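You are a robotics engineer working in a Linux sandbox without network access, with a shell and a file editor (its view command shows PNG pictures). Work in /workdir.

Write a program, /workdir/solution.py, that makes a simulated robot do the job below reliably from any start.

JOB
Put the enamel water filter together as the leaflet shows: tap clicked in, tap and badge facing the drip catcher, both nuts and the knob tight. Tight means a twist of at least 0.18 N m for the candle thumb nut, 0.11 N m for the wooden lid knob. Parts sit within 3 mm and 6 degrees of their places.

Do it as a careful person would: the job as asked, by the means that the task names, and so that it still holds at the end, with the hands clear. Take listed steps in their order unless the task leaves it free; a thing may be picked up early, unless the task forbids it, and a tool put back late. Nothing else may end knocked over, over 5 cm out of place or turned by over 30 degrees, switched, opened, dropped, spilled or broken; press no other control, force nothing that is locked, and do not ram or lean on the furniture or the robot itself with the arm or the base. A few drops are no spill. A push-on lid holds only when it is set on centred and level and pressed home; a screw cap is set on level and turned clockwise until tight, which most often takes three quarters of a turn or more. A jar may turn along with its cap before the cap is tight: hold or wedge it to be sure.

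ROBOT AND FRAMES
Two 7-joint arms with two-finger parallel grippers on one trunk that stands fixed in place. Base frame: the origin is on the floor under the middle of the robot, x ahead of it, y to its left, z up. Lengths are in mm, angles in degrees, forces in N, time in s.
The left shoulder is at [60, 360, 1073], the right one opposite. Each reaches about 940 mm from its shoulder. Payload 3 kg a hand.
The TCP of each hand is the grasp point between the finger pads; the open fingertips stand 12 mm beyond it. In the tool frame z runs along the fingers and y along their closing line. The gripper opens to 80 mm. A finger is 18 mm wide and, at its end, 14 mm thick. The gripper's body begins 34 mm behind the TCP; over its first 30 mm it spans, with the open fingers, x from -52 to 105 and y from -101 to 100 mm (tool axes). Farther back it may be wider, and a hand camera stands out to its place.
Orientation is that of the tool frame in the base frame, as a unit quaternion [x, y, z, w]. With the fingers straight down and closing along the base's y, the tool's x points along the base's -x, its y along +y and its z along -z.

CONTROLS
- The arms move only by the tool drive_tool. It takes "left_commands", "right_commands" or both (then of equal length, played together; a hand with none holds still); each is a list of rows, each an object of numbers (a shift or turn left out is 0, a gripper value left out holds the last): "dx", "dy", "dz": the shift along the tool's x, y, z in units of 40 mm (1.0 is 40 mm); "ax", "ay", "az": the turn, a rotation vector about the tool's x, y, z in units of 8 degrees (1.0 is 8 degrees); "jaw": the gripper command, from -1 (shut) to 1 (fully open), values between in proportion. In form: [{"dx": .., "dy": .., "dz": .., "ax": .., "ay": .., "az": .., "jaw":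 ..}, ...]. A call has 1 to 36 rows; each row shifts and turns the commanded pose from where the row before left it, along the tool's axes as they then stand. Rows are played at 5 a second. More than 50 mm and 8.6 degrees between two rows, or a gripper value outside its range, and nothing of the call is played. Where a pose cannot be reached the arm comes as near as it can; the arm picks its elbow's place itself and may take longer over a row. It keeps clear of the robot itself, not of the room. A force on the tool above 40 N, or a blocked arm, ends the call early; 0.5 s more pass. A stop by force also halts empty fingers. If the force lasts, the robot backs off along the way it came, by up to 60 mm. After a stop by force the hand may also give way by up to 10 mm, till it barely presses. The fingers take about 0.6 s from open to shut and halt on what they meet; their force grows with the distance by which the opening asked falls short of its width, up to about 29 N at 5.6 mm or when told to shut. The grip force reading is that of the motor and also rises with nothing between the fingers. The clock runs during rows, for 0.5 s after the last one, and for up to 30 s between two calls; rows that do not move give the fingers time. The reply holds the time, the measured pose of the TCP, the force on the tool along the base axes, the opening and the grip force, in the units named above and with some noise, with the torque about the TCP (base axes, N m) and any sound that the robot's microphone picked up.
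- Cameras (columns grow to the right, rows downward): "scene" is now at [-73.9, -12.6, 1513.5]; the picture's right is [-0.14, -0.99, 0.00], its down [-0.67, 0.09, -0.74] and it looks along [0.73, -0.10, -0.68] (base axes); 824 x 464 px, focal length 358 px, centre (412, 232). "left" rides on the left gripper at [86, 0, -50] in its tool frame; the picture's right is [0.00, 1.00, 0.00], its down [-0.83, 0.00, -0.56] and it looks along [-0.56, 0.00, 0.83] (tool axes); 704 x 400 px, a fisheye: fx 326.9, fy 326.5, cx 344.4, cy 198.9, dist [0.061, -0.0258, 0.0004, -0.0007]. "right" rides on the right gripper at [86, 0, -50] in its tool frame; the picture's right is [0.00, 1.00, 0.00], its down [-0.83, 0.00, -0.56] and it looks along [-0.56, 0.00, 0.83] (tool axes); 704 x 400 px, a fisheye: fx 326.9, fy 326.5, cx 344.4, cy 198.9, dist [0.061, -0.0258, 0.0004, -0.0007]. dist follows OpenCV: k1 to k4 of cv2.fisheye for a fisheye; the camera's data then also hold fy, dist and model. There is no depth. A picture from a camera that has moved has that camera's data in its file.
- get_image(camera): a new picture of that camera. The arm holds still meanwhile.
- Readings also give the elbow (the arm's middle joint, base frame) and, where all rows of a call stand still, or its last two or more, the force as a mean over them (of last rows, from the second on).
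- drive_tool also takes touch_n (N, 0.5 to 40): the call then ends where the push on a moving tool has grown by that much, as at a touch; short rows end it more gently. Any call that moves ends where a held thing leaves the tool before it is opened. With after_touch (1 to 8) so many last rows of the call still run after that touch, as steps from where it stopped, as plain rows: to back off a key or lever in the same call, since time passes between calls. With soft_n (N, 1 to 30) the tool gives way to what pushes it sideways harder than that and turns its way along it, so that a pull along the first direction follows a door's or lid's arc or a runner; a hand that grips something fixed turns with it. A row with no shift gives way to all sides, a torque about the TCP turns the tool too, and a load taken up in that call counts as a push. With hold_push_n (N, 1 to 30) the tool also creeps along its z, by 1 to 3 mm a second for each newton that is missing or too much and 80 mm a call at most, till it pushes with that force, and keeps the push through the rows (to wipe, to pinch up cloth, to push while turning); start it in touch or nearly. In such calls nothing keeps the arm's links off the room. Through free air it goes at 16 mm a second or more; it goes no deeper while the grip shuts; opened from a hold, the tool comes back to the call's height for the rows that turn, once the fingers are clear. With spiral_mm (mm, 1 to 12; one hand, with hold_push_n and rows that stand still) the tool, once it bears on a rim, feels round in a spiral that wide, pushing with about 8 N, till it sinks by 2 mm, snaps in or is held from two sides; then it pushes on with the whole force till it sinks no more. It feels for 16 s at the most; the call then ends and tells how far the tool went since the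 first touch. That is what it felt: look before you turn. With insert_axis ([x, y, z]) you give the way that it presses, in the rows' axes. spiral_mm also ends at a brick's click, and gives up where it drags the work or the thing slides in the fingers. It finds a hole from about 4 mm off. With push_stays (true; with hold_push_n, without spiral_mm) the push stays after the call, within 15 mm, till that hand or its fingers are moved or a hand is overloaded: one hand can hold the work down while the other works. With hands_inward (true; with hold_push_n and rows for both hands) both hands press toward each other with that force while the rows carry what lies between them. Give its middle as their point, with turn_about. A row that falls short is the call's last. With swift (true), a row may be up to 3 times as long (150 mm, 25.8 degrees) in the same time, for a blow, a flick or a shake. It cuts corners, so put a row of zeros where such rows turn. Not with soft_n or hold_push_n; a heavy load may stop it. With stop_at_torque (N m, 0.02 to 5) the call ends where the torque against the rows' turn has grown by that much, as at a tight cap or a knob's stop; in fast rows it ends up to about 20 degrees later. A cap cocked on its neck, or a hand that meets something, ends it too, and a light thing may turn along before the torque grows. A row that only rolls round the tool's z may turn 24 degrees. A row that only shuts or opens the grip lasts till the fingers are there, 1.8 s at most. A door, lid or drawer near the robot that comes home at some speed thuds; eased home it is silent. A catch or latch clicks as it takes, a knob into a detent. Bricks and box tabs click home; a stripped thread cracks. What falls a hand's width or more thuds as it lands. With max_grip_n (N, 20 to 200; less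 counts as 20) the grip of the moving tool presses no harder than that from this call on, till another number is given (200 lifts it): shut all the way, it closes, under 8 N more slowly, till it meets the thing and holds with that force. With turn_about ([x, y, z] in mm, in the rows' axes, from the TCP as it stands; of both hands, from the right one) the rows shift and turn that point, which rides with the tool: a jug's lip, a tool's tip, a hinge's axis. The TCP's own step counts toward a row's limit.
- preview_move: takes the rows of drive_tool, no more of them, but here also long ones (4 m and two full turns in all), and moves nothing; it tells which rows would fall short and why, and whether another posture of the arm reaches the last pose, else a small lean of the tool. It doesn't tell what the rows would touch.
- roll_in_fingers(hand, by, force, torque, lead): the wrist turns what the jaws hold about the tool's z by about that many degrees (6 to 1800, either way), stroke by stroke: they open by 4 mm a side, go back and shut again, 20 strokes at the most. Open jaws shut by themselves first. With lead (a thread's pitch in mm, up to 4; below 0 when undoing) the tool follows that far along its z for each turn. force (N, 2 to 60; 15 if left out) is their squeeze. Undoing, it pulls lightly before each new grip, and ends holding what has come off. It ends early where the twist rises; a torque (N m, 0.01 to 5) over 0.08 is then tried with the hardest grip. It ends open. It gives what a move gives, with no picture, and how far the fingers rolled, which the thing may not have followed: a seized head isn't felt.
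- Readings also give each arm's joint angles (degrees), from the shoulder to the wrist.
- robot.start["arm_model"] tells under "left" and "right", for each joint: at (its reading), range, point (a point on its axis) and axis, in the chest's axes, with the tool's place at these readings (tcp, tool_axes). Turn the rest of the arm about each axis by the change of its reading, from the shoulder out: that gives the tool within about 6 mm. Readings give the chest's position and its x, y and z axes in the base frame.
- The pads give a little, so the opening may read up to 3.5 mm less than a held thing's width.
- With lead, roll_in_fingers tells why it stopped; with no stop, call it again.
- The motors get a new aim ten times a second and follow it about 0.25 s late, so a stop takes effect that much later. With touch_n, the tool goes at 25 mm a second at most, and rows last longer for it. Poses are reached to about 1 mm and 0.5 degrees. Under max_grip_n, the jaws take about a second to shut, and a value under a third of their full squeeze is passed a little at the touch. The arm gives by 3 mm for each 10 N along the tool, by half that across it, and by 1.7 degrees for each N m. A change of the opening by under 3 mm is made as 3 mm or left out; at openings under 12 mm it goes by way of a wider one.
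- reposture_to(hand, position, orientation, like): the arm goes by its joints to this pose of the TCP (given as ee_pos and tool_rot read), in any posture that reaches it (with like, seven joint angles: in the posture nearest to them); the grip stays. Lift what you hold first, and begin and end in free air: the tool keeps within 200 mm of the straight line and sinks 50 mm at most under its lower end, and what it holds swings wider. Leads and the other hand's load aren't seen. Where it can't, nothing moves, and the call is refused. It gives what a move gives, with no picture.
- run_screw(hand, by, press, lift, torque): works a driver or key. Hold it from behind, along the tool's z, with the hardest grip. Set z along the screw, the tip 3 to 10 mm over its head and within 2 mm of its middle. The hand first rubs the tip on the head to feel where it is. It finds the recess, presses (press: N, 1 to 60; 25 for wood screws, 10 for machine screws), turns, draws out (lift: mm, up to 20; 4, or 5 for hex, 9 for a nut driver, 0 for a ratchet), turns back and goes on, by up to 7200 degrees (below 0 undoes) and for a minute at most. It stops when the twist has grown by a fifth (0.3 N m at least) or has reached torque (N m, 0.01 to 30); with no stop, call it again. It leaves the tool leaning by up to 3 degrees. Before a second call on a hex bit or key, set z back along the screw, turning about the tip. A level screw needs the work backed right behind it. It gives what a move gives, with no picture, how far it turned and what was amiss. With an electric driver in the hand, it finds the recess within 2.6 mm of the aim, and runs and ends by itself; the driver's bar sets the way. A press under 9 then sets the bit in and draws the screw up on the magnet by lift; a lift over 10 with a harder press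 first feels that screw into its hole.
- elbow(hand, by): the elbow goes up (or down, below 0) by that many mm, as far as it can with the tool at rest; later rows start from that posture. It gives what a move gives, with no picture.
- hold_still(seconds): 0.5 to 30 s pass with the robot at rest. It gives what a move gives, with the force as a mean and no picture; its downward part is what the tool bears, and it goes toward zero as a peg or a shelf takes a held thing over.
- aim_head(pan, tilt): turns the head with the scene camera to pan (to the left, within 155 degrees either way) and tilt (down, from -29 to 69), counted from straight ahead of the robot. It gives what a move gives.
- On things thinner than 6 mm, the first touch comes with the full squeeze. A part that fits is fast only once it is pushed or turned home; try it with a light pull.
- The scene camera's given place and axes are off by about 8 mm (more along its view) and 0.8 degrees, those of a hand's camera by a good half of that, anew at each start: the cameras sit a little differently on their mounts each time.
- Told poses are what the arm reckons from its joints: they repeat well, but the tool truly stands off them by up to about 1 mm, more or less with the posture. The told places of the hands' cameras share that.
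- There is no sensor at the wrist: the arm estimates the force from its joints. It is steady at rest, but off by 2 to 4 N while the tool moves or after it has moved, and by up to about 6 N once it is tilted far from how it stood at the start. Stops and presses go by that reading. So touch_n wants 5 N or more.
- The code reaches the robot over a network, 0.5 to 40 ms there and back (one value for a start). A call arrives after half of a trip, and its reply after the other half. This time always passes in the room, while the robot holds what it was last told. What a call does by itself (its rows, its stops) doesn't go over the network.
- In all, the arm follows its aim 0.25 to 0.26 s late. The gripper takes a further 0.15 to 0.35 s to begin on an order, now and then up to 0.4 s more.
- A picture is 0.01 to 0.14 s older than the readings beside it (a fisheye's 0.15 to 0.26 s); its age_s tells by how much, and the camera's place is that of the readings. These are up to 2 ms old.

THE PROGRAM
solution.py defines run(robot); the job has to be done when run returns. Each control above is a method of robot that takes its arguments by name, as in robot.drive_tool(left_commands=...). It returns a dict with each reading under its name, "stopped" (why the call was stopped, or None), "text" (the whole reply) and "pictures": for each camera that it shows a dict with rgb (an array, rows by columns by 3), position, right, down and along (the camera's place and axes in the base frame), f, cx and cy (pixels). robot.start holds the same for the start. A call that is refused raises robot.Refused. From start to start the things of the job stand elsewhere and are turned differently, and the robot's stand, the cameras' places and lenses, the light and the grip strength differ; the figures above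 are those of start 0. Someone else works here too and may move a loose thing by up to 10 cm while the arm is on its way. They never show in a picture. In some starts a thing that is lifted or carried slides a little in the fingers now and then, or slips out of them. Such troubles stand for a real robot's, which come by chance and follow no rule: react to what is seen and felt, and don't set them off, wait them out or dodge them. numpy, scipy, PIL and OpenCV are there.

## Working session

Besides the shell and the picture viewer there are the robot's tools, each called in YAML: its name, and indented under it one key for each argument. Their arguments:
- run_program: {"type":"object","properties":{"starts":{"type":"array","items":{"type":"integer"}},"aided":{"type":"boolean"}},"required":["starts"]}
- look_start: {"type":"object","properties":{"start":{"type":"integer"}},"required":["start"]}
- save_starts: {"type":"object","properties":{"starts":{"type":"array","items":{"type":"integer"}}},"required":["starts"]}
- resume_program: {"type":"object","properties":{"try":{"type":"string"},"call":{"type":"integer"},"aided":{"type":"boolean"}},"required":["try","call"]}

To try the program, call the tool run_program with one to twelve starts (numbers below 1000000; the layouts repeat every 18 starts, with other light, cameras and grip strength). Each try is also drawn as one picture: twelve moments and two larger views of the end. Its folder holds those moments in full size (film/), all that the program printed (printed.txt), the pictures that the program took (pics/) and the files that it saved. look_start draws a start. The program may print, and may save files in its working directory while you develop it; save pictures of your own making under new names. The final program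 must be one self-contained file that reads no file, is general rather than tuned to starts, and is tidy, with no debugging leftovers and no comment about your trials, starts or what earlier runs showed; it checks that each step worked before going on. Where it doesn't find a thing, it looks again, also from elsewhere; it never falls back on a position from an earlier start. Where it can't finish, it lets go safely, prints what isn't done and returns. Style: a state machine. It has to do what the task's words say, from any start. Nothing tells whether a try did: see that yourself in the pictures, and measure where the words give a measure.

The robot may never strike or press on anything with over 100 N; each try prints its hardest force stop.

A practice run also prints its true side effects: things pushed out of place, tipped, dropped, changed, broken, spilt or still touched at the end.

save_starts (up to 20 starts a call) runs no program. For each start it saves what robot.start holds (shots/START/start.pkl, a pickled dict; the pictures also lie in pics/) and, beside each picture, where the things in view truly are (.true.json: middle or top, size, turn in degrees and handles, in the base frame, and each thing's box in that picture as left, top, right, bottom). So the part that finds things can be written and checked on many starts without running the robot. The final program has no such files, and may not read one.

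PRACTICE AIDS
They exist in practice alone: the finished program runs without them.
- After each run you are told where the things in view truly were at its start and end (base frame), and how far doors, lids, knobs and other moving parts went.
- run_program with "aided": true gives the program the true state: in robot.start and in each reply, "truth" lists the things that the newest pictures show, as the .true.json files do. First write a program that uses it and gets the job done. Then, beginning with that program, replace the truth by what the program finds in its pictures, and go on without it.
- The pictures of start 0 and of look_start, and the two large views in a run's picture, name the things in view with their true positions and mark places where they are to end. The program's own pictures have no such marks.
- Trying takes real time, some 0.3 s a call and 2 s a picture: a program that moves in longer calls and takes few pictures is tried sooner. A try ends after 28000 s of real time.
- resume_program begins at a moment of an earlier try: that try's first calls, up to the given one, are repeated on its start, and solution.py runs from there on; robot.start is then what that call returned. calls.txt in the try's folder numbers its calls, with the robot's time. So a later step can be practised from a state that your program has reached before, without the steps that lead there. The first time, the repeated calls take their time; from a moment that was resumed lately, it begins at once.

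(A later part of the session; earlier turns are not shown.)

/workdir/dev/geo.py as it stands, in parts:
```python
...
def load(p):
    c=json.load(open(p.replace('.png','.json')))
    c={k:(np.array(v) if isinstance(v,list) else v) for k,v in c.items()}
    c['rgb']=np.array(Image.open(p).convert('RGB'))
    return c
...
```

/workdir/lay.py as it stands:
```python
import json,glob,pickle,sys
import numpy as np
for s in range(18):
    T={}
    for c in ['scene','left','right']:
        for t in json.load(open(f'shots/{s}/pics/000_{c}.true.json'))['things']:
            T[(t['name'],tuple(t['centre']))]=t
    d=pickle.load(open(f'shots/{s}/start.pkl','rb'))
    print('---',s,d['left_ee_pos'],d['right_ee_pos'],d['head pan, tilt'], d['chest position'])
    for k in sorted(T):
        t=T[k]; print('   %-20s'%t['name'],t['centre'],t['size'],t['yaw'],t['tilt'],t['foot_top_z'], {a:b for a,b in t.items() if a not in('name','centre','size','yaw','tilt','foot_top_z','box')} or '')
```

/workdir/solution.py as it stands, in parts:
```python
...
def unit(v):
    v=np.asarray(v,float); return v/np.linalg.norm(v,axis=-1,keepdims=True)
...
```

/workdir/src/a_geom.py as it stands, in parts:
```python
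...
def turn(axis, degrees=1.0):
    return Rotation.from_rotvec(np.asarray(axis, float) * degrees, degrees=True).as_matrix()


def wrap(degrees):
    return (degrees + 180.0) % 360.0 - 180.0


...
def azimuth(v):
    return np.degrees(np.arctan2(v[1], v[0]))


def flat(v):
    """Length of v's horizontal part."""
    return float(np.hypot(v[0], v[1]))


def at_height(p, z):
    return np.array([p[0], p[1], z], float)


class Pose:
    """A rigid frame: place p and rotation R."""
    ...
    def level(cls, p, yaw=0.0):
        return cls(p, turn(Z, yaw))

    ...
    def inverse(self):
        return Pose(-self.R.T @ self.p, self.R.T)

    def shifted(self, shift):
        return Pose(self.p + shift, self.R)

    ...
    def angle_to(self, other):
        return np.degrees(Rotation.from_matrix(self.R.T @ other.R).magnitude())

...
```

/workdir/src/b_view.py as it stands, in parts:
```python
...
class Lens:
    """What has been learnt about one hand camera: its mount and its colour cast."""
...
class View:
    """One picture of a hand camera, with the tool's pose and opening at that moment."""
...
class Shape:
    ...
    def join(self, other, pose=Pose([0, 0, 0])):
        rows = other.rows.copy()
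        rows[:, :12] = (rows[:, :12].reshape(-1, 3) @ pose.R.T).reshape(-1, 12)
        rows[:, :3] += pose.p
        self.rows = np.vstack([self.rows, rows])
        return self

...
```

```bash
cd /workdir; python lay.py | cut -c1-110 | awk '{$1=$1};1' | head -60; cat shots/0/pics/000_scene.true.json | head -50; cat runs/006_start1/printed.txt | tail -60
```

```text
--- 0 [569.1, 22.3, 1010.0] [415.5, -345.8, 1068.1] [-8.0, 42.5] [-0.0, 0.0, 1073.0]
candle seal [595.0, -37.0, 735.0] [32.0, 30.0, 10.0] -99.0 0 [730.0, 740.0]
candle seal [804.0, -525.0, 735.0] [32.0, 30.0, 10.0] 121.0 0 [730.0, 740.0]
candle thumb nut [608.0, -241.0, 737.0] [30.0, 29.0, 14.0] -161.0 0 [730.0, 744.0]
candle thumb nut [741.0, -558.0, 737.0] [30.0, 29.0, 14.0] -172.0 0 [730.0, 744.0]
drip catcher [629.0, 91.0, 741.0] [90.0, 50.0, 22.0] -79.0 0 [730.0, 752.0]
enamel lid [816.0, 416.0, 755.0] [174.0, 174.0, 51.0] 157.0 0 [730.0, 781.0]
enamel tank [853.0, 143.0, 790.0] [171.0, 171.0, 120.0] -139.0 0 [730.0, 850.0]
enamel top chamber [807.0, -337.0, 790.0] [171.0, 171.0, 120.0] -89.0 0 [730.0, 850.0]
filter candle [656.0, -389.0, 766.0] [45.0, 43.0, 72.0] -82.0 0 [730.0, 802.0]
filter candle [887.0, -560.0, 766.0] [45.0, 43.0, 72.0] -118.0 0 [730.0, 802.0]
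oak filter stand [812.0, -127.0, 767.0] [200.0, 285.0, 74.0] -88.0 0 [730.0, 804.0]
push-in tap [686.0, 185.0, 772.0] [24.0, 66.0, 58.0] -109.0 90 [739.0, 805.0]
tap rest [679.0, 188.0, 742.0] [44.0, 48.0, 24.0] -109.0 0 [730.0, 754.0]
wooden lid knob [673.0, -605.0, 741.0] [32.0, 32.0, 22.0] -35.0 0 [730.0, 752.0]
--- 1 [530.2, 235.4, 1080.4] [582.2, -246.5, 1038.8] [1.9, 44.1] [-0.0, 0.1, 1073.0]
candle seal [583.0, -61.0, 735.0] [32.0, 30.0, 10.0] 13.0 0 [730.0, 740.0]
candle seal [674.0, -234.0, 735.0] [32.0, 30.0, 10.0] -14.0 0 [730.0, 740.0]
candle thumb nut [585.0, 23.0, 737.0] [30.0, 29.0, 14.0] -75.0 0 [730.0, 744.0]
candle thumb nut [635.0, -373.0, 737.0] [30.0, 29.0, 14.0] 100.0 0 [730.0, 744.0]
drip catcher [574.0, 310.0, 741.0] [90.0, 50.0, 22.0] -89.0 0 [730.0, 752.0]
enamel lid [745.0, 581.0, 755.0] [174.0, 174.0, 51.0] 152.0 0 [730.0, 781.0]
enamel tank [818.0, 308.0, 790.0] [171.0, 171.0, 120.0] -106.0 0 [730.0, 850.0]
enamel top chamber [833.0, -172.0, 790.0] [171.0, 171.0, 120.0] -92.0 0 [730.0, 850.0]
filter candle [627.0, -134.0, 766.0] [45.0, 43.0, 72.0] -55.0 0 [730.0, 802.0]
filter candle [738.0, -372.0, 766.0] [45.0, 43.0, 72.0] -11.0 0 [730.0, 802.0]
oak filter stand [769.0, 41.0, 767.0] [200.0, 285.0, 74.0] -87.0 0 [730.0, 804.0]
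push-in tap [615.0, 412.0, 772.0] [24.0, 66.0, 58.0] -104.0 90 [739.0, 805.0]
tap rest [607.0, 414.0, 742.0] [44.0, 48.0, 24.0] -104.0 0 [730.0, 754.0]
wooden lid knob [866.0, -330.0, 741.0] [32.0, 32.0, 22.0] 96.0 0 [730.0, 752.0]
--- 2 [596.0, 258.1, 1008.9] [476.4, -269.8, 1024.6] [2.0, 45.0] [-0.0, -0.2, 1073.2]
candle seal [552.0, -81.0, 735.0] [32.0, 30.0, 10.0] -156.0 0 [730.0, 740.0]
candle seal [632.0, -358.0, 735.0] [32.0, 30.0, 10.0] -169.0 0 [730.0, 740.0]
candle thumb nut [591.0, 131.0, 737.0] [30.0, 29.0, 14.0] 1.0 0 [730.0, 744.0]
candle thumb nut [718.0, -118.0, 737.0] [30.0, 29.0, 14.0] 2.0 0 [730.0, 744.0]
drip catcher [563.0, 249.0, 741.0] [90.0, 50.0, 22.0] -82.0 0 [730.0, 752.0]
enamel lid [827.0, 582.0, 755.0] [174.0, 174.0, 51.0] 94.0 0 [730.0, 781.0]
enamel tank [886.0, 333.0, 790.0] [171.0, 171.0, 120.0] -86.0 0 [730.0, 850.0]
enamel top chamber [929.0, -167.0, 790.0] [171.0, 171.0, 120.0] -32.0 0 [730.0, 850.0]
filter candle [575.0, -230.0, 766.0] [45.0, 43.0, 72.0] -107.0 0 [730.0, 802.0]
filter candle [931.0, -332.0, 766.0] [45.0, 43.0, 72.0] -50.0 0 [730.0, 802.0]
oak filter stand [791.0, 102.0, 767.0] [200.0, 285.0, 74.0] -86.0 0 [730.0, 804.0]
push-in tap [721.0, 326.0, 772.0] [24.0, 66.0, 58.0] -127.0 90 [739.0, 805.0]
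tap rest [714.0, 331.0, 742.0] [44.0, 48.0, 24.0] -127.0 0 [730.0, 754.0]
wooden lid knob [774.0, -216.0, 741.0] [32.0, 32.0, 22.0] -166.0 0 [730.0, 752.0]
--- 3 [534.3, 156.1, 1086.7] [541.8, -402.9, 1007.2] [-7.9, 45.0] [-0.1, 0.0, 1073.0]
candle seal [680.0, -347.0, 735.0] [32.0, 30.0, 10.0] 58.0 0 [730.0, 740.0]
candle seal [753.0, -481.0, 735.0] [32.0, 30.0, 10.0] 164.0 0 [730.0, 740.0]
candle thumb nut [619.0, -171.0, 737.0] [30.0, 29.0, 14.0] -117.0 0 [730.0, 744.0]
candle thumb nut [626.0, -448.0, 737.0] [30.0, 29.0, 14.0] 77.0 0 [730.0, 744.0]
drip catcher [644.0, 161.0, 741.0] [90.0, 50.0, 22.0] -108.0 0 [730.0, 752.0]
enamel lid [799.0, 433.0, 755.0] [174.0, 174.0, 51.0] 178.0 0 [730.0, 781.0]
enamel tank [867.0, 218.0, 790.0] [171.0, 171.0, 120.0] -79.0 0 [730.0, 850.0]
enamel top chamber [886.0, -240.0, 790.0] [171.0, 171.0, 120.0] -1.0 0 [730.0, 850.0]
filter candle [592.0, -249.0, 766.0] [45.0, 43.0, 72.0] 36.0 0 [730.0, 802.0]
filter candle [733.0, -210.0, 766.0] [45.0, 43.0, 72.0] -129.0 0 [730.0, 802.0]
oak filter stand [749.0, -21.0, 767.0] [200.0, 285.0, 74.0] -86.0 0 [730.0, 804.0]
push-in tap [682.0, 292.0, 772.0] [24.0, 66.0, 58.0] -95.0 90 [739.0, 805.0]
tap rest [674.0, 293.0, 742.0] [44.0, 48.0, 24.0] -95.0 0 [730.0, 754.0]
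wooden lid knob [755.0, -311.0, 741.0] [32.0, 32.0, 22.0] 12.0 0 [730.0, 752.0]
{"time_s": 0.0, "things": [{"name": "oak filter stand", "centre": [812.0, -127.0, 767.0], "size": [200.0, 285.0, 74.0], "yaw": -88.0, "tilt": 0, "foot_top_z": [730.0, 804.0], "box": [375, 188, 451, 266]}, {"name": "drip catcher", "centre": [629.0, 91.0, 741.0], "size": [90.0, 50.0, 22.0], "yaw": -79.0, "tilt": 0, "foot_top_z": [730.0, 752.0], "box": [325, 267, 360, 291]}, {"name": "enamel tank", "centre": [853.0, 143.0, 790.0], "size": [171.0, 171.0, 120.0], "yaw": -139.0, "tilt": 0, "foot_top_z": [730.0, 850.0], "box": [292, 192, 353, 249]}, {"name": "enamel top chamber", "centre": [807.0, -337.0, 790.0], "size": [171.0, 171.0, 120.0], "yaw": -89.0, "tilt": 0, "foot_top_z": [730.0, 850.0], "box": [447, 181, 503, 242]}, {"name": "candle seal", "centre": [595.0, -37.0, 735.0], "size": [32.0, 30.0, 10.0], "yaw": -99.0, "tilt": 0, "foot_top_z": [730.0, 740.0], "box": [383, 278, 394, 289]}, {"name": "filter candle", "centre": [656.0, -389.0, 766.0], "size": [45.0, 43.0, 72.0], "yaw": -82.0, "tilt": 0, "foot_top_z": [730.0, 802.0], "box": [495, 234, 515, 262]}, {"name": "candle seal", "centre": [804.0, -525.0, 735.0], "size": [32.0, 30.0, 10.0], "yaw": 121.0, "tilt": 0, "foot_top_z": [730.0, 740.0]}, {"name": "filter candle", "centre": [887.0, -560.0, 766.0], "size": [45.0, 43.0, 72.0], "yaw": -118.0, "tilt": 0, "foot_top_z": [730.0, 802.0]}, {"name": "enamel lid", "centre": [816.0, 416.0, 755.0], "size": [174.0, 174.0, 51.0], "yaw": 157.0, "tilt": 0, "foot_top_z": [730.0, 781.0], "box": [207, 227, 267, 267]}, {"name": "push-in tap", "centre": [686.0, 185.0, 772.0], "size": [24.0, 66.0, 58.0], "yaw": -109.0, "tilt": 90, "foot_top_z": [739.0, 805.0], "box": [300, 253, 314, 274]}, {"name": "candle thumb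 nut", "centre": [608.0, -241.0, 737.0], "size": [30.0, 29.0, 14.0], "yaw": -161.0, "tilt": 0, "foot_top_z": [730.0, 744.0], "box": [454, 267, 465, 277]}, {"name": "candle thumb nut", "centre": [741.0, -558.0, 737.0], "size": [30.0, 29.0, 14.0], "yaw": -172.0, "tilt": 0, "foot_top_z": [730.0, 744.0], "box": [540, 226, 550, 235]}, {"name": "wooden lid knob", "centre": [673.0, -605.0, 741.0], "size": [32.0, 32.0, 22.0], "yaw": -35.0, "tilt": 0, "foot_top_z": [730.0, 752.0], "box": [562, 237, 575, 249]}, {"name": "tap rest", "centre": [679.0, 188.0, 742.0], "size": [44.0, 48.0, 24.0], "yaw": -109.0, "tilt": 0, "foot_top_z": [730.0, 754.0], "box": [298, 262, 319, 279]}]}left go [720  90 950] -> [719.6  89.6 949.7] angerr 0.1 [15.7, 36.2, 8.5, 84.5, -5.7, 59.8, 25.4] [0.4, 0.5, 0.1]
   T oak filter stand [769.0, 41.0, 767.0] -87.0 0 [730.0, 804.0]
left go [720  90 900] -> [720.7  90.4 900.7] angerr 0.0 [15.9, 39.9, 7.9, 85.9, -6.2, 54.7, 25.6] [0.5, 0.5, 1.0]
   T oak filter stand [769.0, 41.0, 767.0] -87.0 0 [730.0, 804.0]
left go [720  90 850] -> [719.4  89.4 849.8] angerr 0.0 [16.3, 44.2, 7.4, 86.4, -6.7, 49.8, 26.0] [0.5, 0.3, 0.6]
   T oak filter stand [769.0, 41.0, 767.0] -87.0 0 [730.0, 804.0]
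left go [720  90 830] -> [720.1  90.3 830.3] angerr 0.0 [16.4, 46.3, 7.2, 86.0, -6.9, 48.2, 26.0] [0.9, 0.5, -0.2]
   T oak filter stand [769.0, 41.0, 767.0] -87.0 0 [730.0, 804.0]
left go [742.9  43.2 830. ] -> [742.7  43.3 829.5] angerr 0.1 [20.0, 54.3, 7.1, 71.4, -7.0, 54.9, 28.2] [-0.5, 0.8, 0.6]
   T oak filter stand [769.0, 41.0, 767.0] -87.0 0 [730.0, 804.0]
stopped stopped in row 2 (left hand): the force on the tool changed by as much as was asked; the commanded pose now lies on the row's line, as far along as the tool got
left go [742.9  43.2 780. ] -> [743.2  43.3 808.1] angerr 0.0 [20.1, 56.5, 6.8, 70.6, -7.1, 53.3, 28.2] [0.2, -0.2, 0.6]
left go [743.2  43.3 810.1] -> [743.2  43.5 810.1] angerr 0.0 [20.1, 56.3, 6.9, 70.7, -7.1, 53.4, 28.2] [0.3, 0.0, 0.1]
left go [723.2  43.5 810.1] -> [725.6  43.7 812.3] angerr 0.5 [20.3, 52.4, 6.9, 77.7, -7.2, 50.0, 29.2] [6.4, 1.6, 3.5]
[6.4, 1.6, 3.5]
   T oak filter stand [761.0, 41.0, 767.0] -86.0 0 [730.0, 804.0]
left go [705.6  43.7 812.3] -> [704.3  43.1 813.1] angerr 0.1 [20.5, 48.8, 7.1, 84.2, -7.2, 47.1, 30.1] [5.9, 0.8, 4.4]
[5.9, 0.8, 4.4]
   T oak filter stand [741.0, 41.0, 767.0] -86.0 0 [730.0, 804.0]
left go [684.3  43.1 813.1] -> [685.7  43.3 813.8] angerr 0.2 [20.8, 45.8, 7.1, 89.9, -7.3, 44.3, 31.1] [8.7, 0.8, 4.6]
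[8.7, 0.8, 4.6]
   T oak filter stand [723.0, 41.0, 767.0] -86.0 0 [730.0, 804.0]
left go [665.7  43.3 813.8] -> [664.2  42.6 814.1] angerr 0.2 [21.2, 42.9, 7.4, 95.2, -7.3, 42.1, 32.0] [2.7, 1.1, 7.1]
[2.7, 1.1, 7.1]
   T oak filter stand [701.0, 41.0, 767.0] -86.0 0 [730.0, 804.0]
left go [644.2  42.6 814.1] -> [644.   42.4 814.8] angerr 0.2 [21.7, 40.2, 7.5, 100.1, -7.3, 39.8, 33.1] [3.4, 0.9, 6.1]
[3.4, 0.9, 6.1]
   T oak filter stand [682.0, 40.0, 767.0] -85.0 0 [730.0, 804.0]
left go [649.   42.4 914.8] -> [646.8  42.4 909.3] angerr 0.4 [20.9, 31.2, 8.5, 99.4, -5.7, 49.8, 31.9] [0.2, -0.4, -0.1]
   T oak filter stand [681.0, 41.0, 767.0] -85.0 0 [730.0, 804.0]
   T enamel tank [818.0, 308.0, 790.0] -106.0 0 [730.0, 850.0]
```

View /workdir/start0/pics/000_scene.png

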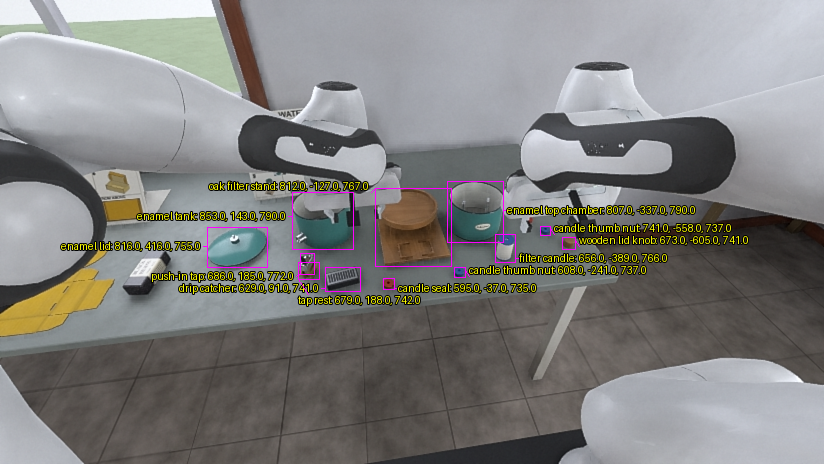

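```bash
cd /workdir; cat dev/e3.py; head -c 2500 runs/006_start1/calls.txt; ls runs/006_start1 runs/006_start1/pics | head -30; python - <<'E'
import pickle
d=pickle.load(open('shots/3/start.pkl','rb'))
for k,v in d.items():
    if k=='pictures': print(k,{c:[kk for kk in p] for c,p in v.items()})
    else: print(k,repr(v)[:1800])
E
```

```text
def tr(rep,*names):
    o=None
    for t in rep.get('truth',[]):
        if any(n in t['name'] for n in names): print('   T',t['name'],t['centre'],t['yaw'],t['tilt'],t['foot_top_z']); o=t
    return o
def run(robot):
    L=Arm(robot,'left'); R=Arm(robot,'right')
    L.jaw(0)
    for z in (950,900,850,830):
        L.go([720,90,z],down(0))
        t=tr(robot.get_image(camera='left'),'stand')
    c=np.array(t['centre'])+Rz(t['yaw']+90)@[42,0,0]
    L.go([c[0]-68,c[1],830]); tr(robot.get_image(camera='left'),'stand')
    rep=L.go([c[0]-68,c[1],780],down(0),touch_n=6)
    L.go(L.p+[0,0,2])
    for k in range(5):
        rep=L.go(L.p+[-20,0,0],step=3); print(rep['left_ft_force'])
        tr(robot.get_image(camera='left'),'stand')
    L.go(L.p+[5,0,100])
    rep=robot.get_image(camera='left'); tr(rep,'stand','tank')
1 2.2 s drive_tool
2 4.3 s drive_tool
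3 4.3 s get_image
4 5.5 s drive_tool
5 5.5 s get_image
6 6.6 s drive_tool
7 6.7 s get_image
8 7.6 s drive_tool
9 7.6 s get_image
10 8.8 s drive_tool
11 8.8 s get_image
12 10.7 s drive_tool
13 11.6 s drive_tool
14 13.7 s drive_tool
15 13.7 s get_image
16 15.9 s drive_tool
17 15.9 s get_image
18 18.1 s drive_tool
19 18.1 s get_image
20 20.2 s drive_tool
21 20.2 s get_image
22 22.4 s drive_tool
23 22.4 s get_image
24 23.7 s drive_tool
25 23.8 s get_image
runs/006_start1:
calls.txt
film
film.png
pics
printed.txt
solution.py

runs/006_start1/pics:
000_left.json
000_left.png
000_right.json
000_right.png
000_scene.json
000_scene.png
003_left.json
003_left.png
006_left.json
006_left.png
008_left.json
008_left.png
010_left.json
010_left.png
012_left.json
012_left.png
017_left.json
017_left.png
020_left.json
020_left.png
022_left.json
stopped None
text 'time: 0.0\nleft_ee_pos: [534.3, 156.1, 1086.7]\nleft_tool_rot: [0.0, 1.0, 0.0, 0.0]\nleft_ft_force: [0.0, 0.0, 0.0]\nleft_ft_torque: [0.0, 0.0, 0.0]\nleft_opening: 79.9\nleft_gripper_force: 0.0\nleft_joint angles: [18.3, -6.0, 4.9, 123.2, 0.6, 62.8, 22.8]\nleft_elbow: [103.9, 338.1, 1396.0]\nright_ee_pos: [541.8, -402.9, 1007.2]\nright_tool_rot: [-0.001, 1.0, -0.001, -0.001]\nright_ft_force: [0.0, 0.0, 0.0]\nright_ft_torque: [0.0, 0.0, 0.0]\nright_opening: 79.9\nright_gripper_force: 0.2\nright_joint angles: [-5.9, -6.2, 0.8, 135.9, -0.1, 50.3, -5.1]\nright_elbow: [107.9, -364.1, 1396.0]\nchest position: [-0.1, 0.0, 1073.0]\nchest axes: [[1.0, 0.0, 0.0], [0.0, 1.0, 0.0], [0.0, 0.0, 1.0]]\nhead pan, tilt: [-7.9, 45.0]'
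time 0.0
left_ee_pos [534.3, 156.1, 1086.7]
left_tool_rot [0.0, 1.0, 0.0, 0.0]
left_ft_force [0.0, 0.0, 0.0]
left_ft_torque [0.0, 0.0, 0.0]
left_opening 79.9
left_gripper_force 0.0
left_joint angles [18.3, -6.0, 4.9, 123.2, 0.6, 62.8, 22.8]
left_elbow [103.9, 338.1, 1396.0]
right_ee_pos [541.8, -402.9, 1007.2]
right_tool_rot [-0.001, 1.0, -0.001, -0.001]
right_ft_force [0.0, 0.0, 0.0]
right_ft_torque [0.0, 0.0, 0.0]
right_opening 79.9
right_gripper_force 0.2
right_joint angles [-5.9, -6.2, 0.8, 135.9, -0.1, 50.3, -5.1]
right_elbow [107.9, -364.1, 1396.0]
chest position [-0.1, 0.0, 1073.0]
chest axes [[1.0, 0.0, 0.0], [0.0, 1.0, 0.0], [0.0, 0.0, 1.0]]
head pan, tilt [-7.9, 45.0]
pictures {'scene': ['position', 'right', 'down', 'along', 'f', 'cx', 'cy', 'age_s', 'rgb'], 'right': ['position', 'right', 'down', 'along', 'f', 'cx', 'cy', 'fy', 'dist', 'model', 'age_s', 'rgb'], 'left': ['position', 'right', 'down', 'along', 'f', 'cx', 'cy', 'fy', 'dist', 'model', 'age_s', 'rgb']}
arm_model {'left': {'at': [18.26, -5.98, 4.88, 123.17, 0.58, 62.81, 22.82], 'range': [[-164.0, 164.0], [-99.0, 99.0], [-164.0, 164.0], [6.0, 174.0], [-164.0, 164.0], [-33.0, 179.0], [-209.0, 119.0]], 'point': [[60.0, 360.0, 0.0], [60.0, 360.0, 0.0], [28.7, 370.3, 314.3], [104.2, 338.0, 322.8], [453.3, 190.0, 220.7], [453.3, 190.0, 220.7], [534.4, 155.8, 113.6]], 'axis': [[0.0, 0.0, -1.0], [0.3134, 0.9496, 0.0], [0.099, -0.0327, -0.9946], [0.3926, 0.9197, 0.0089], [-0.8195, 0.3455, 0.4572], [0.3884, 0.9215, -0.0001], [0.0003, 0.0, 1.0]], 'slides': [False, False, False, False, False, False, False], 'tcp': [534.3, 155.8, 13.6], 'tool_axes': [[-1.0, 0.0005, 0.0003], [0.0005, 1.0, 0.0], [-0.0003, 0.0, -1.0]]}, 'right': {'at': [-5.89, -6.21, 0.84, 135.91, -0.08, 50.35, -5.15], 'range': [[-164.0, 164.0], [-99.0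, 99.0], [-164.0, 164.0], [6.0, 174.0], [-164.0, 164.0], [-33.0, 179.0], [-209.0, 119.0]], 'point': [[60.0, -360.0, 0.0], [60.0, -360.0, 0.0], [26.0, -356.5, 314.1], [107.7, -363.7, 323.1], [454.5, -394.7, 141.2], [454.5, -394.7, 141.2], [542.0, -402.6, 34.1]], 'axis': [[0.0, 0.0, 1.0], [0.1026, 0.9947, 0.0], [-0.1076, 0.0111, 0.9941], [0.0881, 0.9961, -0.0016], [0.7663, -0.0688, -0.6388], [0.0872, 0.9962, -0.0027], [-0.0012, -0.0026, -1.0]], 'slides': [False, False, False, False, False, False, False], 'tcp': [541.9, -402.9, -65.9], 'tool_axes': [[-1.0, -0.0026, 0.0012], [-0.0026, 1.0, -0.0026], [-0.0012, -0.0026, -1.0]]}}
```

```bash
cd /workdir; cat dev/sheet.py dev/zoom.py; python lay.py | cut -c1-110 | awk '{$1=$1};1' | awk '/^---/{printf "\n%s: ",$2; next} {gsub(/\.0/,""); n=$0; sub(/ \[.*/,"",n); split(n,w," "); match($0,/\[[^]]*\]/); c=substr($0,RSTART+1,RLENGTH-2); split(c,a,", "); r=$0; sub(/^[^]]*\][^]]*\] /,"",r); split(r,b," "); printf "%s(%s,%s;%s) ",w[length(w)],a[1],a[2],b[1]}'
```

```text
import sys
from PIL import Image
out=sys.argv[1]; cols=int(sys.argv[2]); sc=float(sys.argv[3]); fs=sys.argv[4:]
ims=[Image.open(f).convert('RGB') for f in fs]
ims=[im.rotate(180) if ('left' in f or 'right' in f) and sc<0 else im for im,f in zip(ims,fs)]
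sc=abs(sc)
w=int(max(i.width for i in ims)*sc);h=int(max(i.height for i in ims)*sc)
W=Image.new('RGB',(w*cols,h*((len(ims)+cols-1)//cols)))
for k,i in enumerate(ims): W.paste(i.resize((int(i.width*sc),int(i.height*sc)),Image.LANCZOS),((k%cols)*w,(k//cols)*h))
W.save(out)
import sys
from PIL import Image, ImageDraw
# usage: zoom.py out scale file x0 y0 x1 y1 [file x0 y0 x1 y1 ...]   (coordinates in the picture turned by 180 deg)
out=sys.argv[1]; sc=int(sys.argv[2]); a=sys.argv[3:]
ims=[]
for i in range(0,len(a),5):
    im=Image.open(a[i]).convert('RGB').rotate(180); b=tuple(map(int,a[i+1:i+5]))
    c=im.crop(b).resize(((b[2]-b[0])*sc,(b[3]-b[1])*sc),Image.BICUBIC); d=ImageDraw.Draw(c)
    for x in range((b[0]+9)//10*10,b[2],10):
        X=(x-b[0]+.5)*sc; d.line([X,0,X,6],fill='yellow')
        if x%20==0: d.text((X-8,7),str(x),fill='yellow')
    for y in range((b[1]+9)//10*10,b[3],10):
        Y=(y-b[1]+.5)*sc; d.line([0,Y,6,Y],fill='yellow')
        if y%20==0: d.text((8,Y-5),str(y),fill='yellow')
    ims.append(c)
W=2000;x=y=h=0;pos=[]
for c in ims:
    if x+c.width>W and x: x=0;y+=h+4;h=0
    pos.append((x,y));x+=c.width+4;h=max(h,c.height)
S=Image.new('RGB',(max(p[0]+c.width for p,c in zip(pos,ims)),y+h))
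for p,c in zip(pos,ims):S.paste(c,p)
S.save(out)

0: seal(595,-37;-99) seal(804,-525;121) nut(608,-241;-161) nut(741,-558;-172) catcher(629,91;-79) lid(816,416;157) tank(853,143;-139) chamber(807,-337;-89) candle(656,-389;-82) candle(887,-560;-118) stand(812,-127;-88) tap(686,185;-109) rest(679,188;-109) knob(673,-605;-35) 
1: seal(583,-61;13) seal(674,-234;-14) nut(585,23;-75) nut(635,-373;100) catcher(574,310;-89) lid(745,581;152) tank(818,308;-106) chamber(833,-172;-92) candle(627,-134;-55) candle(738,-372;-11) stand(769,41;-87) tap(615,412;-104) rest(607,414;-104) knob(866,-330;96) 
2: seal(552,-81;-156) seal(632,-358;-169) nut(591,131;1) nut(718,-118;2) catcher(563,249;-82) lid(827,582;94) tank(886,333;-86) chamber(929,-167;-32) candle(575,-230;-107) candle(931,-332;-50) stand(791,102;-86) tap(721,326;-127) rest(714,331;-127) knob(774,-216;-166) 
3: seal(680,-347;58) seal(753,-481;164) nut(619,-171;-117) nut(626,-448;77) catcher(644,161;-108) lid(799,433;178) tank(867,218;-79) chamber(886,-240;-1) candle(592,-249;36) candle(733,-210;-129) stand(749,-21;-86) tap(682,292;-95) rest(674,293;-95) knob(755,-311;12) 
4: seal(596,-253;95) seal(841,-493;-144) nut(573,-468;-126) nut(591,-189;30) catcher(625,61;67) lid(722,355;-79) tank(876,120;-103) chamber(875,-346;-160) candle(655,-370;-133) candle(691,-502;140) stand(776,-110;-90) tap(607,177;-112) rest(600,180;-112) knob(613,-611;-79) 
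5: seal(583,157;59) seal(651,-84;-33) nut(617,-340;-172) nut(728,-194;9) catcher(608,270;20) lid(801,549;-135) tank(803,307;-92) chamber(889,-171;-21) candle(582,-45;-119) candle(628,-154;-41) stand(776,90;-90) tap(624,451;-92) rest(616,451;-92) knob(691,-311;60) 
6: seal(582,-176;-58) seal(653,-296;-96) nut(573,-238;-45) nut(693,-387;-96) catcher(601,232;-86) lid(728,513;140) tank(865,210;-83) chamber(850,-284;-152) candle(587,-467;-152) candle(644,-238;-172) stand(740,-28;-88) tap(690,333;-59) rest(684,329;-59) knob(561,-66;89) 
7: seal(571,-114;109) seal(854,-342;-156) nut(628,8;-14) nut(648,-280;-67) catcher(687,280;-136) lid(824,542;-45) tank(839,280;-91) chamber(816,-210;-87) candle(648,-346;51) candle(654,-122;-153) stand(820,33;-94) tap(695,371;-81) rest(687,370;-81) knob(665,-412;74) 
8: seal(612,67;45) seal(677,-346;-164) nut(570,-293;125) nut(774,-519;-26) catcher(606,187;172) lid(795,502;156) tank(774,247;-88) chamber(823,-265;14) candle(575,-214;-79) candle(762,-420;123) stand(839,-13;-89) tap(615,327;-55) rest(609,322;-55) knob(612,-123;-91) 
9: seal(586,-8;-139) seal(646,-130;10) nut(558,110;139) nut(688,-184;60) catcher(655,213;94) lid(715,551;62) tank(839,309;-84) chamber(838,-227;-89) candle(662,-444;154) candle(814,-369;-21) stand(789,26;-87) tap(645,323;-112) rest(638,326;-112) knob(633,-294;-173) 
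10: seal(579,-167;-37) seal(589,-83;172) nut(566,-454;146) nut(898,-517;115) catcher(611,91;-144) lid(775,420;11) tank(826,149;-101) chamber(879,-331;122) candle(668,-244;-163) candle(679,-487;-26) stand(783,-73;-91) tap(593,279;-110) rest(585,281;-110) knob(628,-323;-63) 
11: seal(590,3;174) seal(625,-135;73) nut(592,-208;-1) nut(694,-284;0) catcher(648,145;-170) lid(810,511;-9) tank(844,239;-81) chamber(849,-312;-128) candle(669,-394;65) candle(729,-510;52) stand(816,-42;-96) tap(603,341;-112) rest(595,344;-112) knob(606,-293;-63) 
12: seal(662,-77;-28) seal(780,-349;-176) nut(593,-58;168) nut(596,-121;144) catcher(672,333;-71) lid(770,559;103) tank(839,308;-71) chamber(914,-175;27) candle(595,-345;-76) candle(715,-144;-140) stand(775,77;-92) tap(614,437;-55) rest(608,432;-55) knob(660,-297;63) 
13: seal(567,-208;114) seal(624,90;-140) nut(575,-86;136) nut(777,-520;43) catcher(597,178;100) lid(820,420;66) tank(798,165;-90) chamber(809,-301;-89) candle(612,-533;85) candle(738,-440;164) stand(763,-54;-90) tap(609,280;-73) rest(601,277;-73) knob(670,-386;-99) 
14: seal(550,-372;-60) seal(648,-409;20) nut(651,-336;-140) nut(670,-533;-129) catcher(626,234;122) lid(828,454;-140) tank(833,204;-88) chamber(794,-270;-93) candle(651,-171;-169) candle(790,-429;26) stand(784,-18;-85) tap(640,366;-103) rest(632,368;-103) knob(622,-246;-127) 
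15: seal(577,49;52) seal(679,-96;-44) nut(574,-325;-51) nut(576,151;-167) catcher(577,307;125) lid(728,617;52) tank(757,343;86) chamber(916,-125;6) candle(694,-174;-140) candle(698,-395;-87) stand(764,96;-86) tap(605,423;-61) rest(598,419;-61) knob(834,-328;-4) 
16: seal(602,-203;-101) seal(685,-328;-78) nut(624,-104;-171) nut(769,-453;86) catcher(589,19;-20) lid(746,415;87) tank(806,170;-3) chamber(818,-327;-95) candle(667,-388;-93) candle(704,-554;-76) stand(825,-84;-76) tap(606,199;-126) rest(600,203;-126) knob(614,-265;-21) 
17: seal(568,-435;-178) seal(652,38;-100) nut(580,-167;-166) nut(597,-78;124) catcher(640,255;32) lid(717,530;-95) tank(820,288;9) chamber(815,-234;153) candle(621,-238;-54) candle(653,-340;-138) stand(839,36;-85) tap(634,371;-91) rest(626,371;-91) knob(559,-16;-18) 
```

```bash
cd /workdir; cat > src/e_arm.py <<'E'


# ---------------------------------------------------------------- arms

DOWN = np.diag([-1.0, 1.0, -1.0])
SHOULDERS = {"left": np.array([60.0, 360.0, 1073.0]), "right": np.array([60.0, -360.0, 1073.0])}
MID_ROLL = {"left": -45.0, "right": 45.0}
FAST, CARRY, SLOW, CREEP = 230.0, 120.0, 50.0, 15.0


def hand(p, yaw, lean=(0, 0, 0)):
    """A tool pose with the fingers down, then swung by |lean| degrees toward lean.

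    At yaw 0 the fingers close along the base's y and the camera looks along its x.
    """
    return Pose(p, turn(np.cross(lean, Z)) @ turn(Z, yaw) @ DOWN)


def hand_angles(pose):
    """The yaw and lean of hand() for a tool pose."""
    fingers = pose.R[:, 2]
    lean = unit(at_height(fingers, 0)) * np.degrees(np.arctan2(flat(fingers), -fingers[2]))
    return azimuth((turn(np.cross(Z, lean)) @ pose.R @ DOWN)[:, 0]), lean


class Arm:
    """One arm: its readings, what it can reach, and its moves in base coordinates."""

    def __init__(self, robot, side):
        self.robot, self.side, self.shoulder = robot, side, SHOULDERS[side]
        self.lens = Lens()
        self.read(robot.start)
        self.aim = self.pose

    def read(self, reply):
        def value(name):
            return np.array(reply[f"{self.side}_{name}"], float)
        self.pose = Pose(value("ee_pos"), Rotation.from_quat(value("tool_rot")).as_matrix())
        self.opening, self.force, self.torque = float(value("opening")), value("ft_force"), value("ft_torque")
        self.stopped, self.text = reply["stopped"], reply["text"]
        return reply

    def bearing(self, point):
        return azimuth(point - self.shoulder)

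    def roll(self, pose):
        """How far the wrist's last joint is from the middle of its range, in degrees."""
        return wrap(hand_angles(pose)[0] - self.bearing(pose.p) - MID_ROLL[self.side])

    def stretch(self, pose):
        """Distance from the shoulder to the wrist; the straight arm spans 719 mm."""
        fingers = pose.R[:, 2]
        span = pose.p - 207 * fingers - self.shoulder
        along = span @ fingers
        return float(np.hypot(along, np.linalg.norm(span - along * fingers) - 88))

    def reaches(self, *poses):
        return all(290 < self.stretch(p) < 706 and abs(self.roll(p)) < 152 for p in poses)

    def between(self, start, end, shares):
        """Poses on the straight way from start to end that keep the wrist within its range."""
        (_, lean0), (_, lean1) = hand_angles(start), hand_angles(end)
        yaw0, yaw1 = (self.bearing(p.p) + MID_ROLL[self.side] + self.roll(p) for p in (start, end))
        return [hand(start.p + s * (end.p - start.p), yaw0 + s * (yaw1 - yaw0), lean0 + s * (lean1 - lean0))
                for s in shares]

    def rows(self, targets, speed):
        rows, last = [], self.aim
        for target in targets:
            way = [last] + self.between(last, target, np.arange(1, 5) / 4)
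            swing = sum(a.angle_to(b) for a, b in zip(way, way[1:]))
            count = max(np.linalg.norm(target.p - last.p) / (speed / 5), swing / min(8.0, speed / 20), 1)
            count = int(np.ceil(count))
            for pose in self.between(last, target, np.arange(1, count + 1) / count):
                step = last.inverse() @ pose
                values = np.r_[step.p / 40, Rotation.from_matrix(step.R).as_rotvec(degrees=True) / 8]
                rows.append(dict(zip(("dx", "dy", "dz", "ax", "ay", "az"), map(float, values))))
                last = pose
        return rows

    def play(self, rows, **options):
        """Plays rows; tells whether they ran to their end."""
        for k in range(0, len(rows), 36):
            self.read(self.robot.drive_tool(**{f"{self.side}_commands": rows[k:k + 36]}, **options))
            if self.stopped:
                self.aim = self.pose
                return False
        return True

    def move(self, *targets, speed=FAST, **options):
        """Goes straight through the targets; tells whether it got to the last."""
        if self.play(self.rows(targets, speed) + [{}], **options):
            self.aim = targets[-1]
            if np.linalg.norm(self.pose.p - self.aim.p) < 12 and self.pose.angle_to(self.aim) < 5:
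                return True
            self.aim = self.pose
        return False

    def settle(self, target, within=0.35):
        """Takes out what is left between the measured pose and a target close by."""
        for _ in range(4):
            miss = target.p - self.pose.p
            if np.linalg.norm(miss) < within and self.pose.angle_to(target) < 0.3:
                break
            self.aim = Pose(target.p - 0.7 * miss, self.pose.R)
            self.move(target, speed=SLOW)
        self.aim = target

    def jaws(self, opening, **options):
        self.play([{"jaw": float(np.clip(opening / 40 - 1, -1, 1))}, {}, {}], **options)
        return self.opening

    def look(self):
        reply = self.read(self.robot.get_image(camera=self.side))
        return View(reply["pictures"][self.side], self.lens, self.pose, self.opening)
E
cat > dev/t_common.py <<'E'


np.set_printoptions(suppress=True,precision=1,linewidth=170)
def T(robot,cam,*names):
    rep=robot.get_image(camera=cam); out=[]
    for t in rep.get('truth',[]):
        if any(n in t['name'] for n in names): print('   T',t['name'],t['centre'],t['yaw'],t['tilt'],t['foot_top_z']); out.append(t)
    return out
def show(a,tag='',text=False):
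    print(tag,a.side,a.pose.p,'yaw %.1f'%hand_angles(a.pose)[0],hand_angles(a.pose)[1][:2],'open',a.opening,'F',a.force,'M',np.round(a.torque,2).tolist(),'str %.0f'%a.stretch(a.pose),a.stopped or '')
    if text: print('\n'.join(l for l in a.text.split('\n') if not l.startswith(('left_','right_','chest','head','time'))))
E
cat > dev/t1.py <<'E'
def run(robot):
    L,R=Arm(robot,'left'),Arm(robot,'right')
    R.move(hand([430,-520,1050],0))
    L.jaws(52)
    L.move(hand([600,-30,950],4)); L.move(hand([600,-30,880],4)); T(robot,'left','stand')
    L.move(hand([636,-29,830],4)); t=T(robot,'left','stand')[0]
    S=Pose.level(at_height(t['centre'],730),t['yaw']+90)
    g=hand(S([-114,0,25.5]),S.yaw)
    L.move(g.shifted(Z*60)); L.move(g.shifted(-Z*4),speed=SLOW,touch_n=6); show(L,'down',True)
    L.move(L.pose.shifted(Z*1.5)); show(L,'up')
    L.jaws(80); show(L,'spread',True); T(robot,'left','stand')
    g=L.aim
    L.move(hand(g.p+[-40,0,0],4),speed=SLOW); show(L,'pull'); T(robot,'left','stand')
    L.move(hand(g.p+[-80,-20,0],0),speed=SLOW); show(L,'pull'); T(robot,'left','stand')
    L.jaws(56); show(L,'rel')
    L.move(L.aim.shifted(Z*120)); t=T(robot,'left','stand')[0]
    S=Pose.level(at_height(t['centre'],730),t['yaw']+90)
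    # catcher
    L.jaws(70)
    L.move(hand([610,161,900],-18)); t=T(robot,'left','catcher')[0]
    C=Pose.level(at_height(t['centre'],730),t['yaw']+90)   # y along its length
    g=hand(C([0,30,25]),C.yaw-90)
    L.move(g.shifted(Z*60)); T(robot,'left','catcher'); L.move(g,speed=SLOW,touch_n=8); L.settle(g); show(L,'at')
    L.jaws(0); show(L,'grip')
    L.move(g.shifted(Z*70),speed=CARRY); T(robot,'left','catcher'); show(L,'lift')
    held=g.inverse()@C
    goal=S@Pose([-101,0,12])
    goal=S@Pose([-101-25,0,12],turn(Y,-8))@Pose([25,0,0])
    g=goal@held.inverse()
    L.move(g.shifted(Z*70),speed=CARRY); T(robot,'left','catcher'); L.settle(g.shifted(Z*70))
    L.move(g.shifted(Z*15),speed=SLOW,touch_n=8); T(robot,'left','catcher'); show(L,'low')
    L.move(g.shifted(-Z*3),speed=CREEP,touch_n=5); show(L,'touch',True); print('want',g.p); T(robot,'left','catcher')
    L.jaws(57); show(L,'rel',True);T(robot,'left','catcher')
    L.move(L.aim.shifted(Z*80),speed=SLOW); T(robot,'left','catcher','stand')
    L.move(hand(S([-140,0,150]),0)); T(robot,'left','catcher','stand')
    L.move(hand(S([-170,0,100]),0,X*20)); T(robot,'left','catcher','stand')
E
cat > mk.sh <<'E'
#!/bin/sh
cat src/a_*.py src/b_*.py src/e_*.py dev/t_common.py "$@" > solution.py
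E
chmod +x mk.sh; ./mk.sh dev/t1.py
```

```text
(no output)
```

run_program:
  starts: [3]
  aided: true

```text
start 3: the program ran to its end; ended at 60 s after 50 calls; force stops 2, the hardest at 42 N; side effects: none; picture: runs/008_start3/film.png
truly, at the start (base frame, mm): oak filter stand middle [749.0, -21.0, 767.0], turned -86.0 degrees; drip catcher middle [644.0, 161.0, 741.0], turned -108.0 degrees; enamel tank middle [867.0, 218.0, 790.0], turned -79.0 degrees; enamel top chamber middle [886.0, -240.0, 790.0], turned -1.0 degrees; candle seal middle [680.0, -347.0, 735.0], turned 58.0 degrees; filter candle middle [733.0, -210.0, 766.0], turned -129.0 degrees; candle seal middle [753.0, -481.0, 735.0], turned 164.0 degrees; filter candle middle [592.0, -249.0, 766.0], turned 36.0 degrees; enamel lid middle [799.0, 433.0, 755.0], turned 178.0 degrees; push-in tap middle [682.0, 292.0, 772.0], turned -95.0 degrees; candle thumb nut middle [619.0, -171.0, 737.0], turned -117.0 degrees; candle thumb nut middle [626.0, -448.0, 737.0], turned 77.0 degrees; wooden lid knob middle [755.0, -311.0, 741.0], turned 12.0 degrees; tap rest middle [674.0, 293.0, 742.0], turned -95.0 degrees
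truly, at the end (base frame, mm): oak filter stand middle [671.0, -44.0, 767.0], turned -88.0 degrees; drip catcher middle [655.0, 201.0, 741.0], turned -111.0 degrees; enamel tank middle [867.0, 218.0, 790.0], turned -79.0 degrees; enamel top chamber middle [886.0, -240.0, 790.0], turned -1.0 degrees; candle seal middle [680.0, -347.0, 735.0], turned 58.0 degrees; filter candle middle [733.0, -210.0, 766.0], turned -129.0 degrees; candle seal middle [753.0, -481.0, 735.0], turned 164.0 degrees; filter candle middle [592.0, -249.0, 766.0], turned 36.0 degrees; enamel lid middle [799.0, 433.0, 755.0], turned 178.0 degrees; push-in tap middle [682.0, 292.0, 772.0], turned -95.0 degrees; candle thumb nut middle [619.0, -171.0, 737.0], turned -117.0 degrees; candle thumb nut middle [626.0, -448.0, 737.0], turned 77.0 degrees; wooden lid knob middle [755.0, -311.0, 741.0], turned 12.0 degrees; tap rest middle [674.0, 293.0, 742.0], turned -95.0 degrees
 1. ] M [0.04, 0.32, 0.0] str 585 
   T oak filter stand [710.0, -21.0, 767.0] -86.0 0 [730.0, 804.0]
pull left [556.8 -47.5 757.3] yaw 0.8 [ 0.  -0.2] open 67.2 F [ 2.1  5.5 -0.2] M [0.14, 0.24, 0.37] str 565 
   T oak filter stand [671.0, -44.0, 767.0] -88.0 0 [730.0, 804.0]
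rel left [555.3 -49.5 757.5] yaw -0.2 [-0.  -0.2] open 57.4 F [-0.5  1.1 -1. ] M [0.16, 0.14, 0.09] str 565 
   T oak filter stand [671.0, -44.0, 767.0] -88.0 0 [730.0, 804.0]
   T drip catcher [644.0, 161.0, 741.0] -108.0 0 [730.0, 752.0]
   T drip catcher [685.0, 193.0, 741.0] -109.0 0 [730.0, 752.0]
at left [657.1 188.3 762.9] yaw -107.8 [ 1.4 -0.2] open 70.3 F [-0.2  0.5  1.5] M [0.0, -0.1, -0.04] str 539 stopped in row 2 (left hand): the force on the tool passed its limit at 42 N (the readings are from after the stop); the commanded pose is now the measured one
grip left [657.1 188.  764.3] yaw -107.8 [ 0.8 -0.1] open 0.0 F [-1.3  0.6  1. ] M [-0.02, 0.05, 0.07] str 540 stopped in row 1 (left hand): the force on the tool passed its limit at 40 N (the readings are from after the stop); the commanded pose is now the measured one
   T drip catcher [655.0, 201.0, 741.0] -111.0 0 [730.0, 752.0]
lift left [653.  189.6 824.2] yaw -108.0 [ 0.3 -0.1] open 29.8 F [-1.6 -0.2 -0.9] M [0.25, -0.06, 0.04] str 530 
   T drip catcher [655.0, 201.0, 741.0] -111.0 0 [730.0, 752.0]
   T drip catcher [655.0, 201.0, 741.0] -111.0 0 [730.0, 752.0]
low left [564.6 -17.8 785. ] yaw -88.1 [8.  0.2] open 29.8 F [0.3 2.2 2.1] M [-0.11, 0.0, 0.1] str 529 
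touch left [565.2 -18.1 767. ] yaw -88.1 [7.9 0.2] open 29.8 F [-0.7  1.4  1.5] M [-0.12, -0.1, 0.08] str 533 
left joints allow a turn about the tool's z of: [200.0, -200.0]
stops so far: 2, the hardest at 42 N
want [565.3 -17.7 770.2]
   T drip catcher [655.0, 201.0, 741.0] -111.0 0 [730.0, 752.0]
rel left [565.2 -18.  767.4] yaw -88.1 [7.9 0.2] open 56.6 F [-0.9  2.6  1. ] M [-0.16, -0.15, 0.02] str 533 
left joints allow a turn about the tool's z of: [200.0, -200.0]
stops so far: 2, the hardest at 42 N
   T drip catcher [655.0, 201.0, 741.0] -111.0 0 [730.0, 752.0]
   T oak filter stand [671.0, -44.0, 767.0] -88.0 0 [730.0, 804.0]
   T drip catcher [655.0, 201.0, 741.0] -111.0 0 [730.0, 752.0]
   T oak filter stand [671.0, -44.0, 767.0] -88.0 0 [730.0, 804.0]
   T drip catcher [655.0, 201.0, 741.0] -111.0 0 [730.0, 752.0]
   T oak filter stand [671.0, -44.0, 767.0] -88.0 0 [730.0, 804.0]
   T drip catcher [655.0, 201.0, 741.0] -111.0 0 [730.0, 752.0]
```

```bash
cd /workdir; head -16 runs/008_start3/printed.txt; head -30 runs/008_start3/calls.txt | tr '\n' ';'; ls runs/008_start3/pics | grep png | tr '\n' ' '
```

```text
   T oak filter stand [749.0, -21.0, 767.0] -86.0 0 [730.0, 804.0]
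   T oak filter stand [749.0, -21.0, 767.0] -86.0 0 [730.0, 804.0]
down left [635.8 -29.3 756.2] yaw 4.0 [0. 0.] open 52.1 F [-0.7  0.8  1.3] M [-0.05, 0.09, 0.01] str 617 stopped in row 8 (left hand): the force on the tool changed by as much as was asked; the commanded pose now lies on the row's line, as far along as the tool got
left joints allow a turn about the tool's z of: [280.0, -100.0]
stopped in row 8 (left hand): the force on the tool changed by as much as was asked; the commanded pose now lies on the row's line, as far along as the tool got
up left [635.5 -29.3 757.4] yaw 4.0 [0. 0.] open 52.1 F [-0.5  1.2  0.3] M [-0.11, 0.12, -0.05] str 616 
spread left [635.5 -29.1 757.5] yaw 4.0 [0. 0.] open 67.2 F [-0.9  2.   0.2] M [-0.08, 0.08, -0.02] str 616 
left joints allow a turn about the tool's z of: [280.0, -100.0]
   T oak filter stand [749.0, -21.0, 767.0] -86.0 0 [730.0, 804.0]
pull left [596.7 -28.9 757.2] yaw 4.0 [-0.2 -0.2] open 67.2 F [5.4 3.  1. ] M [0.04, 0.32, 0.0] str 585 
   T oak filter stand [710.0, -21.0, 767.0] -86.0 0 [730.0, 804.0]
pull left [556.8 -47.5 757.3] yaw 0.8 [ 0.  -0.2] open 67.2 F [ 2.1  5.5 -0.2] M [0.14, 0.24, 0.37] str 565 
   T oak filter stand [671.0, -44.0, 767.0] -88.0 0 [730.0, 804.0]
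rel left [555.3 -49.5 757.5] yaw -0.2 [-0.  -0.2] open 57.4 F [-0.5  1.1 -1. ] M [0.16, 0.14, 0.09] str 565 
   T oak filter stand [671.0, -44.0, 767.0] -88.0 0 [730.0, 804.0]
   T drip catcher [644.0, 161.0, 741.0] -108.0 0 [730.0, 752.0]
1 1.6 s drive_tool;2 3.1 s drive_tool;3 5.2 s drive_tool;4 6.3 s drive_tool;5 6.3 s get_image;6 7.4 s drive_tool;7 7.5 s get_image;8 8.4 s drive_tool;9 11.7 s drive_tool;10 12.6 s drive_tool;11 18.5 s drive_tool;12 18.5 s get_image;13 20.1 s drive_tool;14 20.1 s get_image;15 21.8 s drive_tool;16 21.8 s get_image;17 23.4 s drive_tool;18 24.7 s drive_tool;19 24.7 s get_image;20 26.2 s drive_tool;21 28.0 s drive_tool;22 28.0 s get_image;23 31.1 s drive_tool;24 31.1 s get_image;25 34.2 s drive_tool;26 35.1 s drive_tool;27 36.1 s drive_tool;28 37.0 s drive_tool;29 37.9 s drive_tool;30 39.0 s drive_tool;000_left.png 000_right.png 000_scene.png 006_left.png 008_left.png 015_left.png 017_left.png 019_left.png 023_left.png 026_left.png 029_left.png 038_left.png 041_left.png 048_left.png 050_left.png 052_left.png 055_left.png 057_left.png 059_left.png 
```

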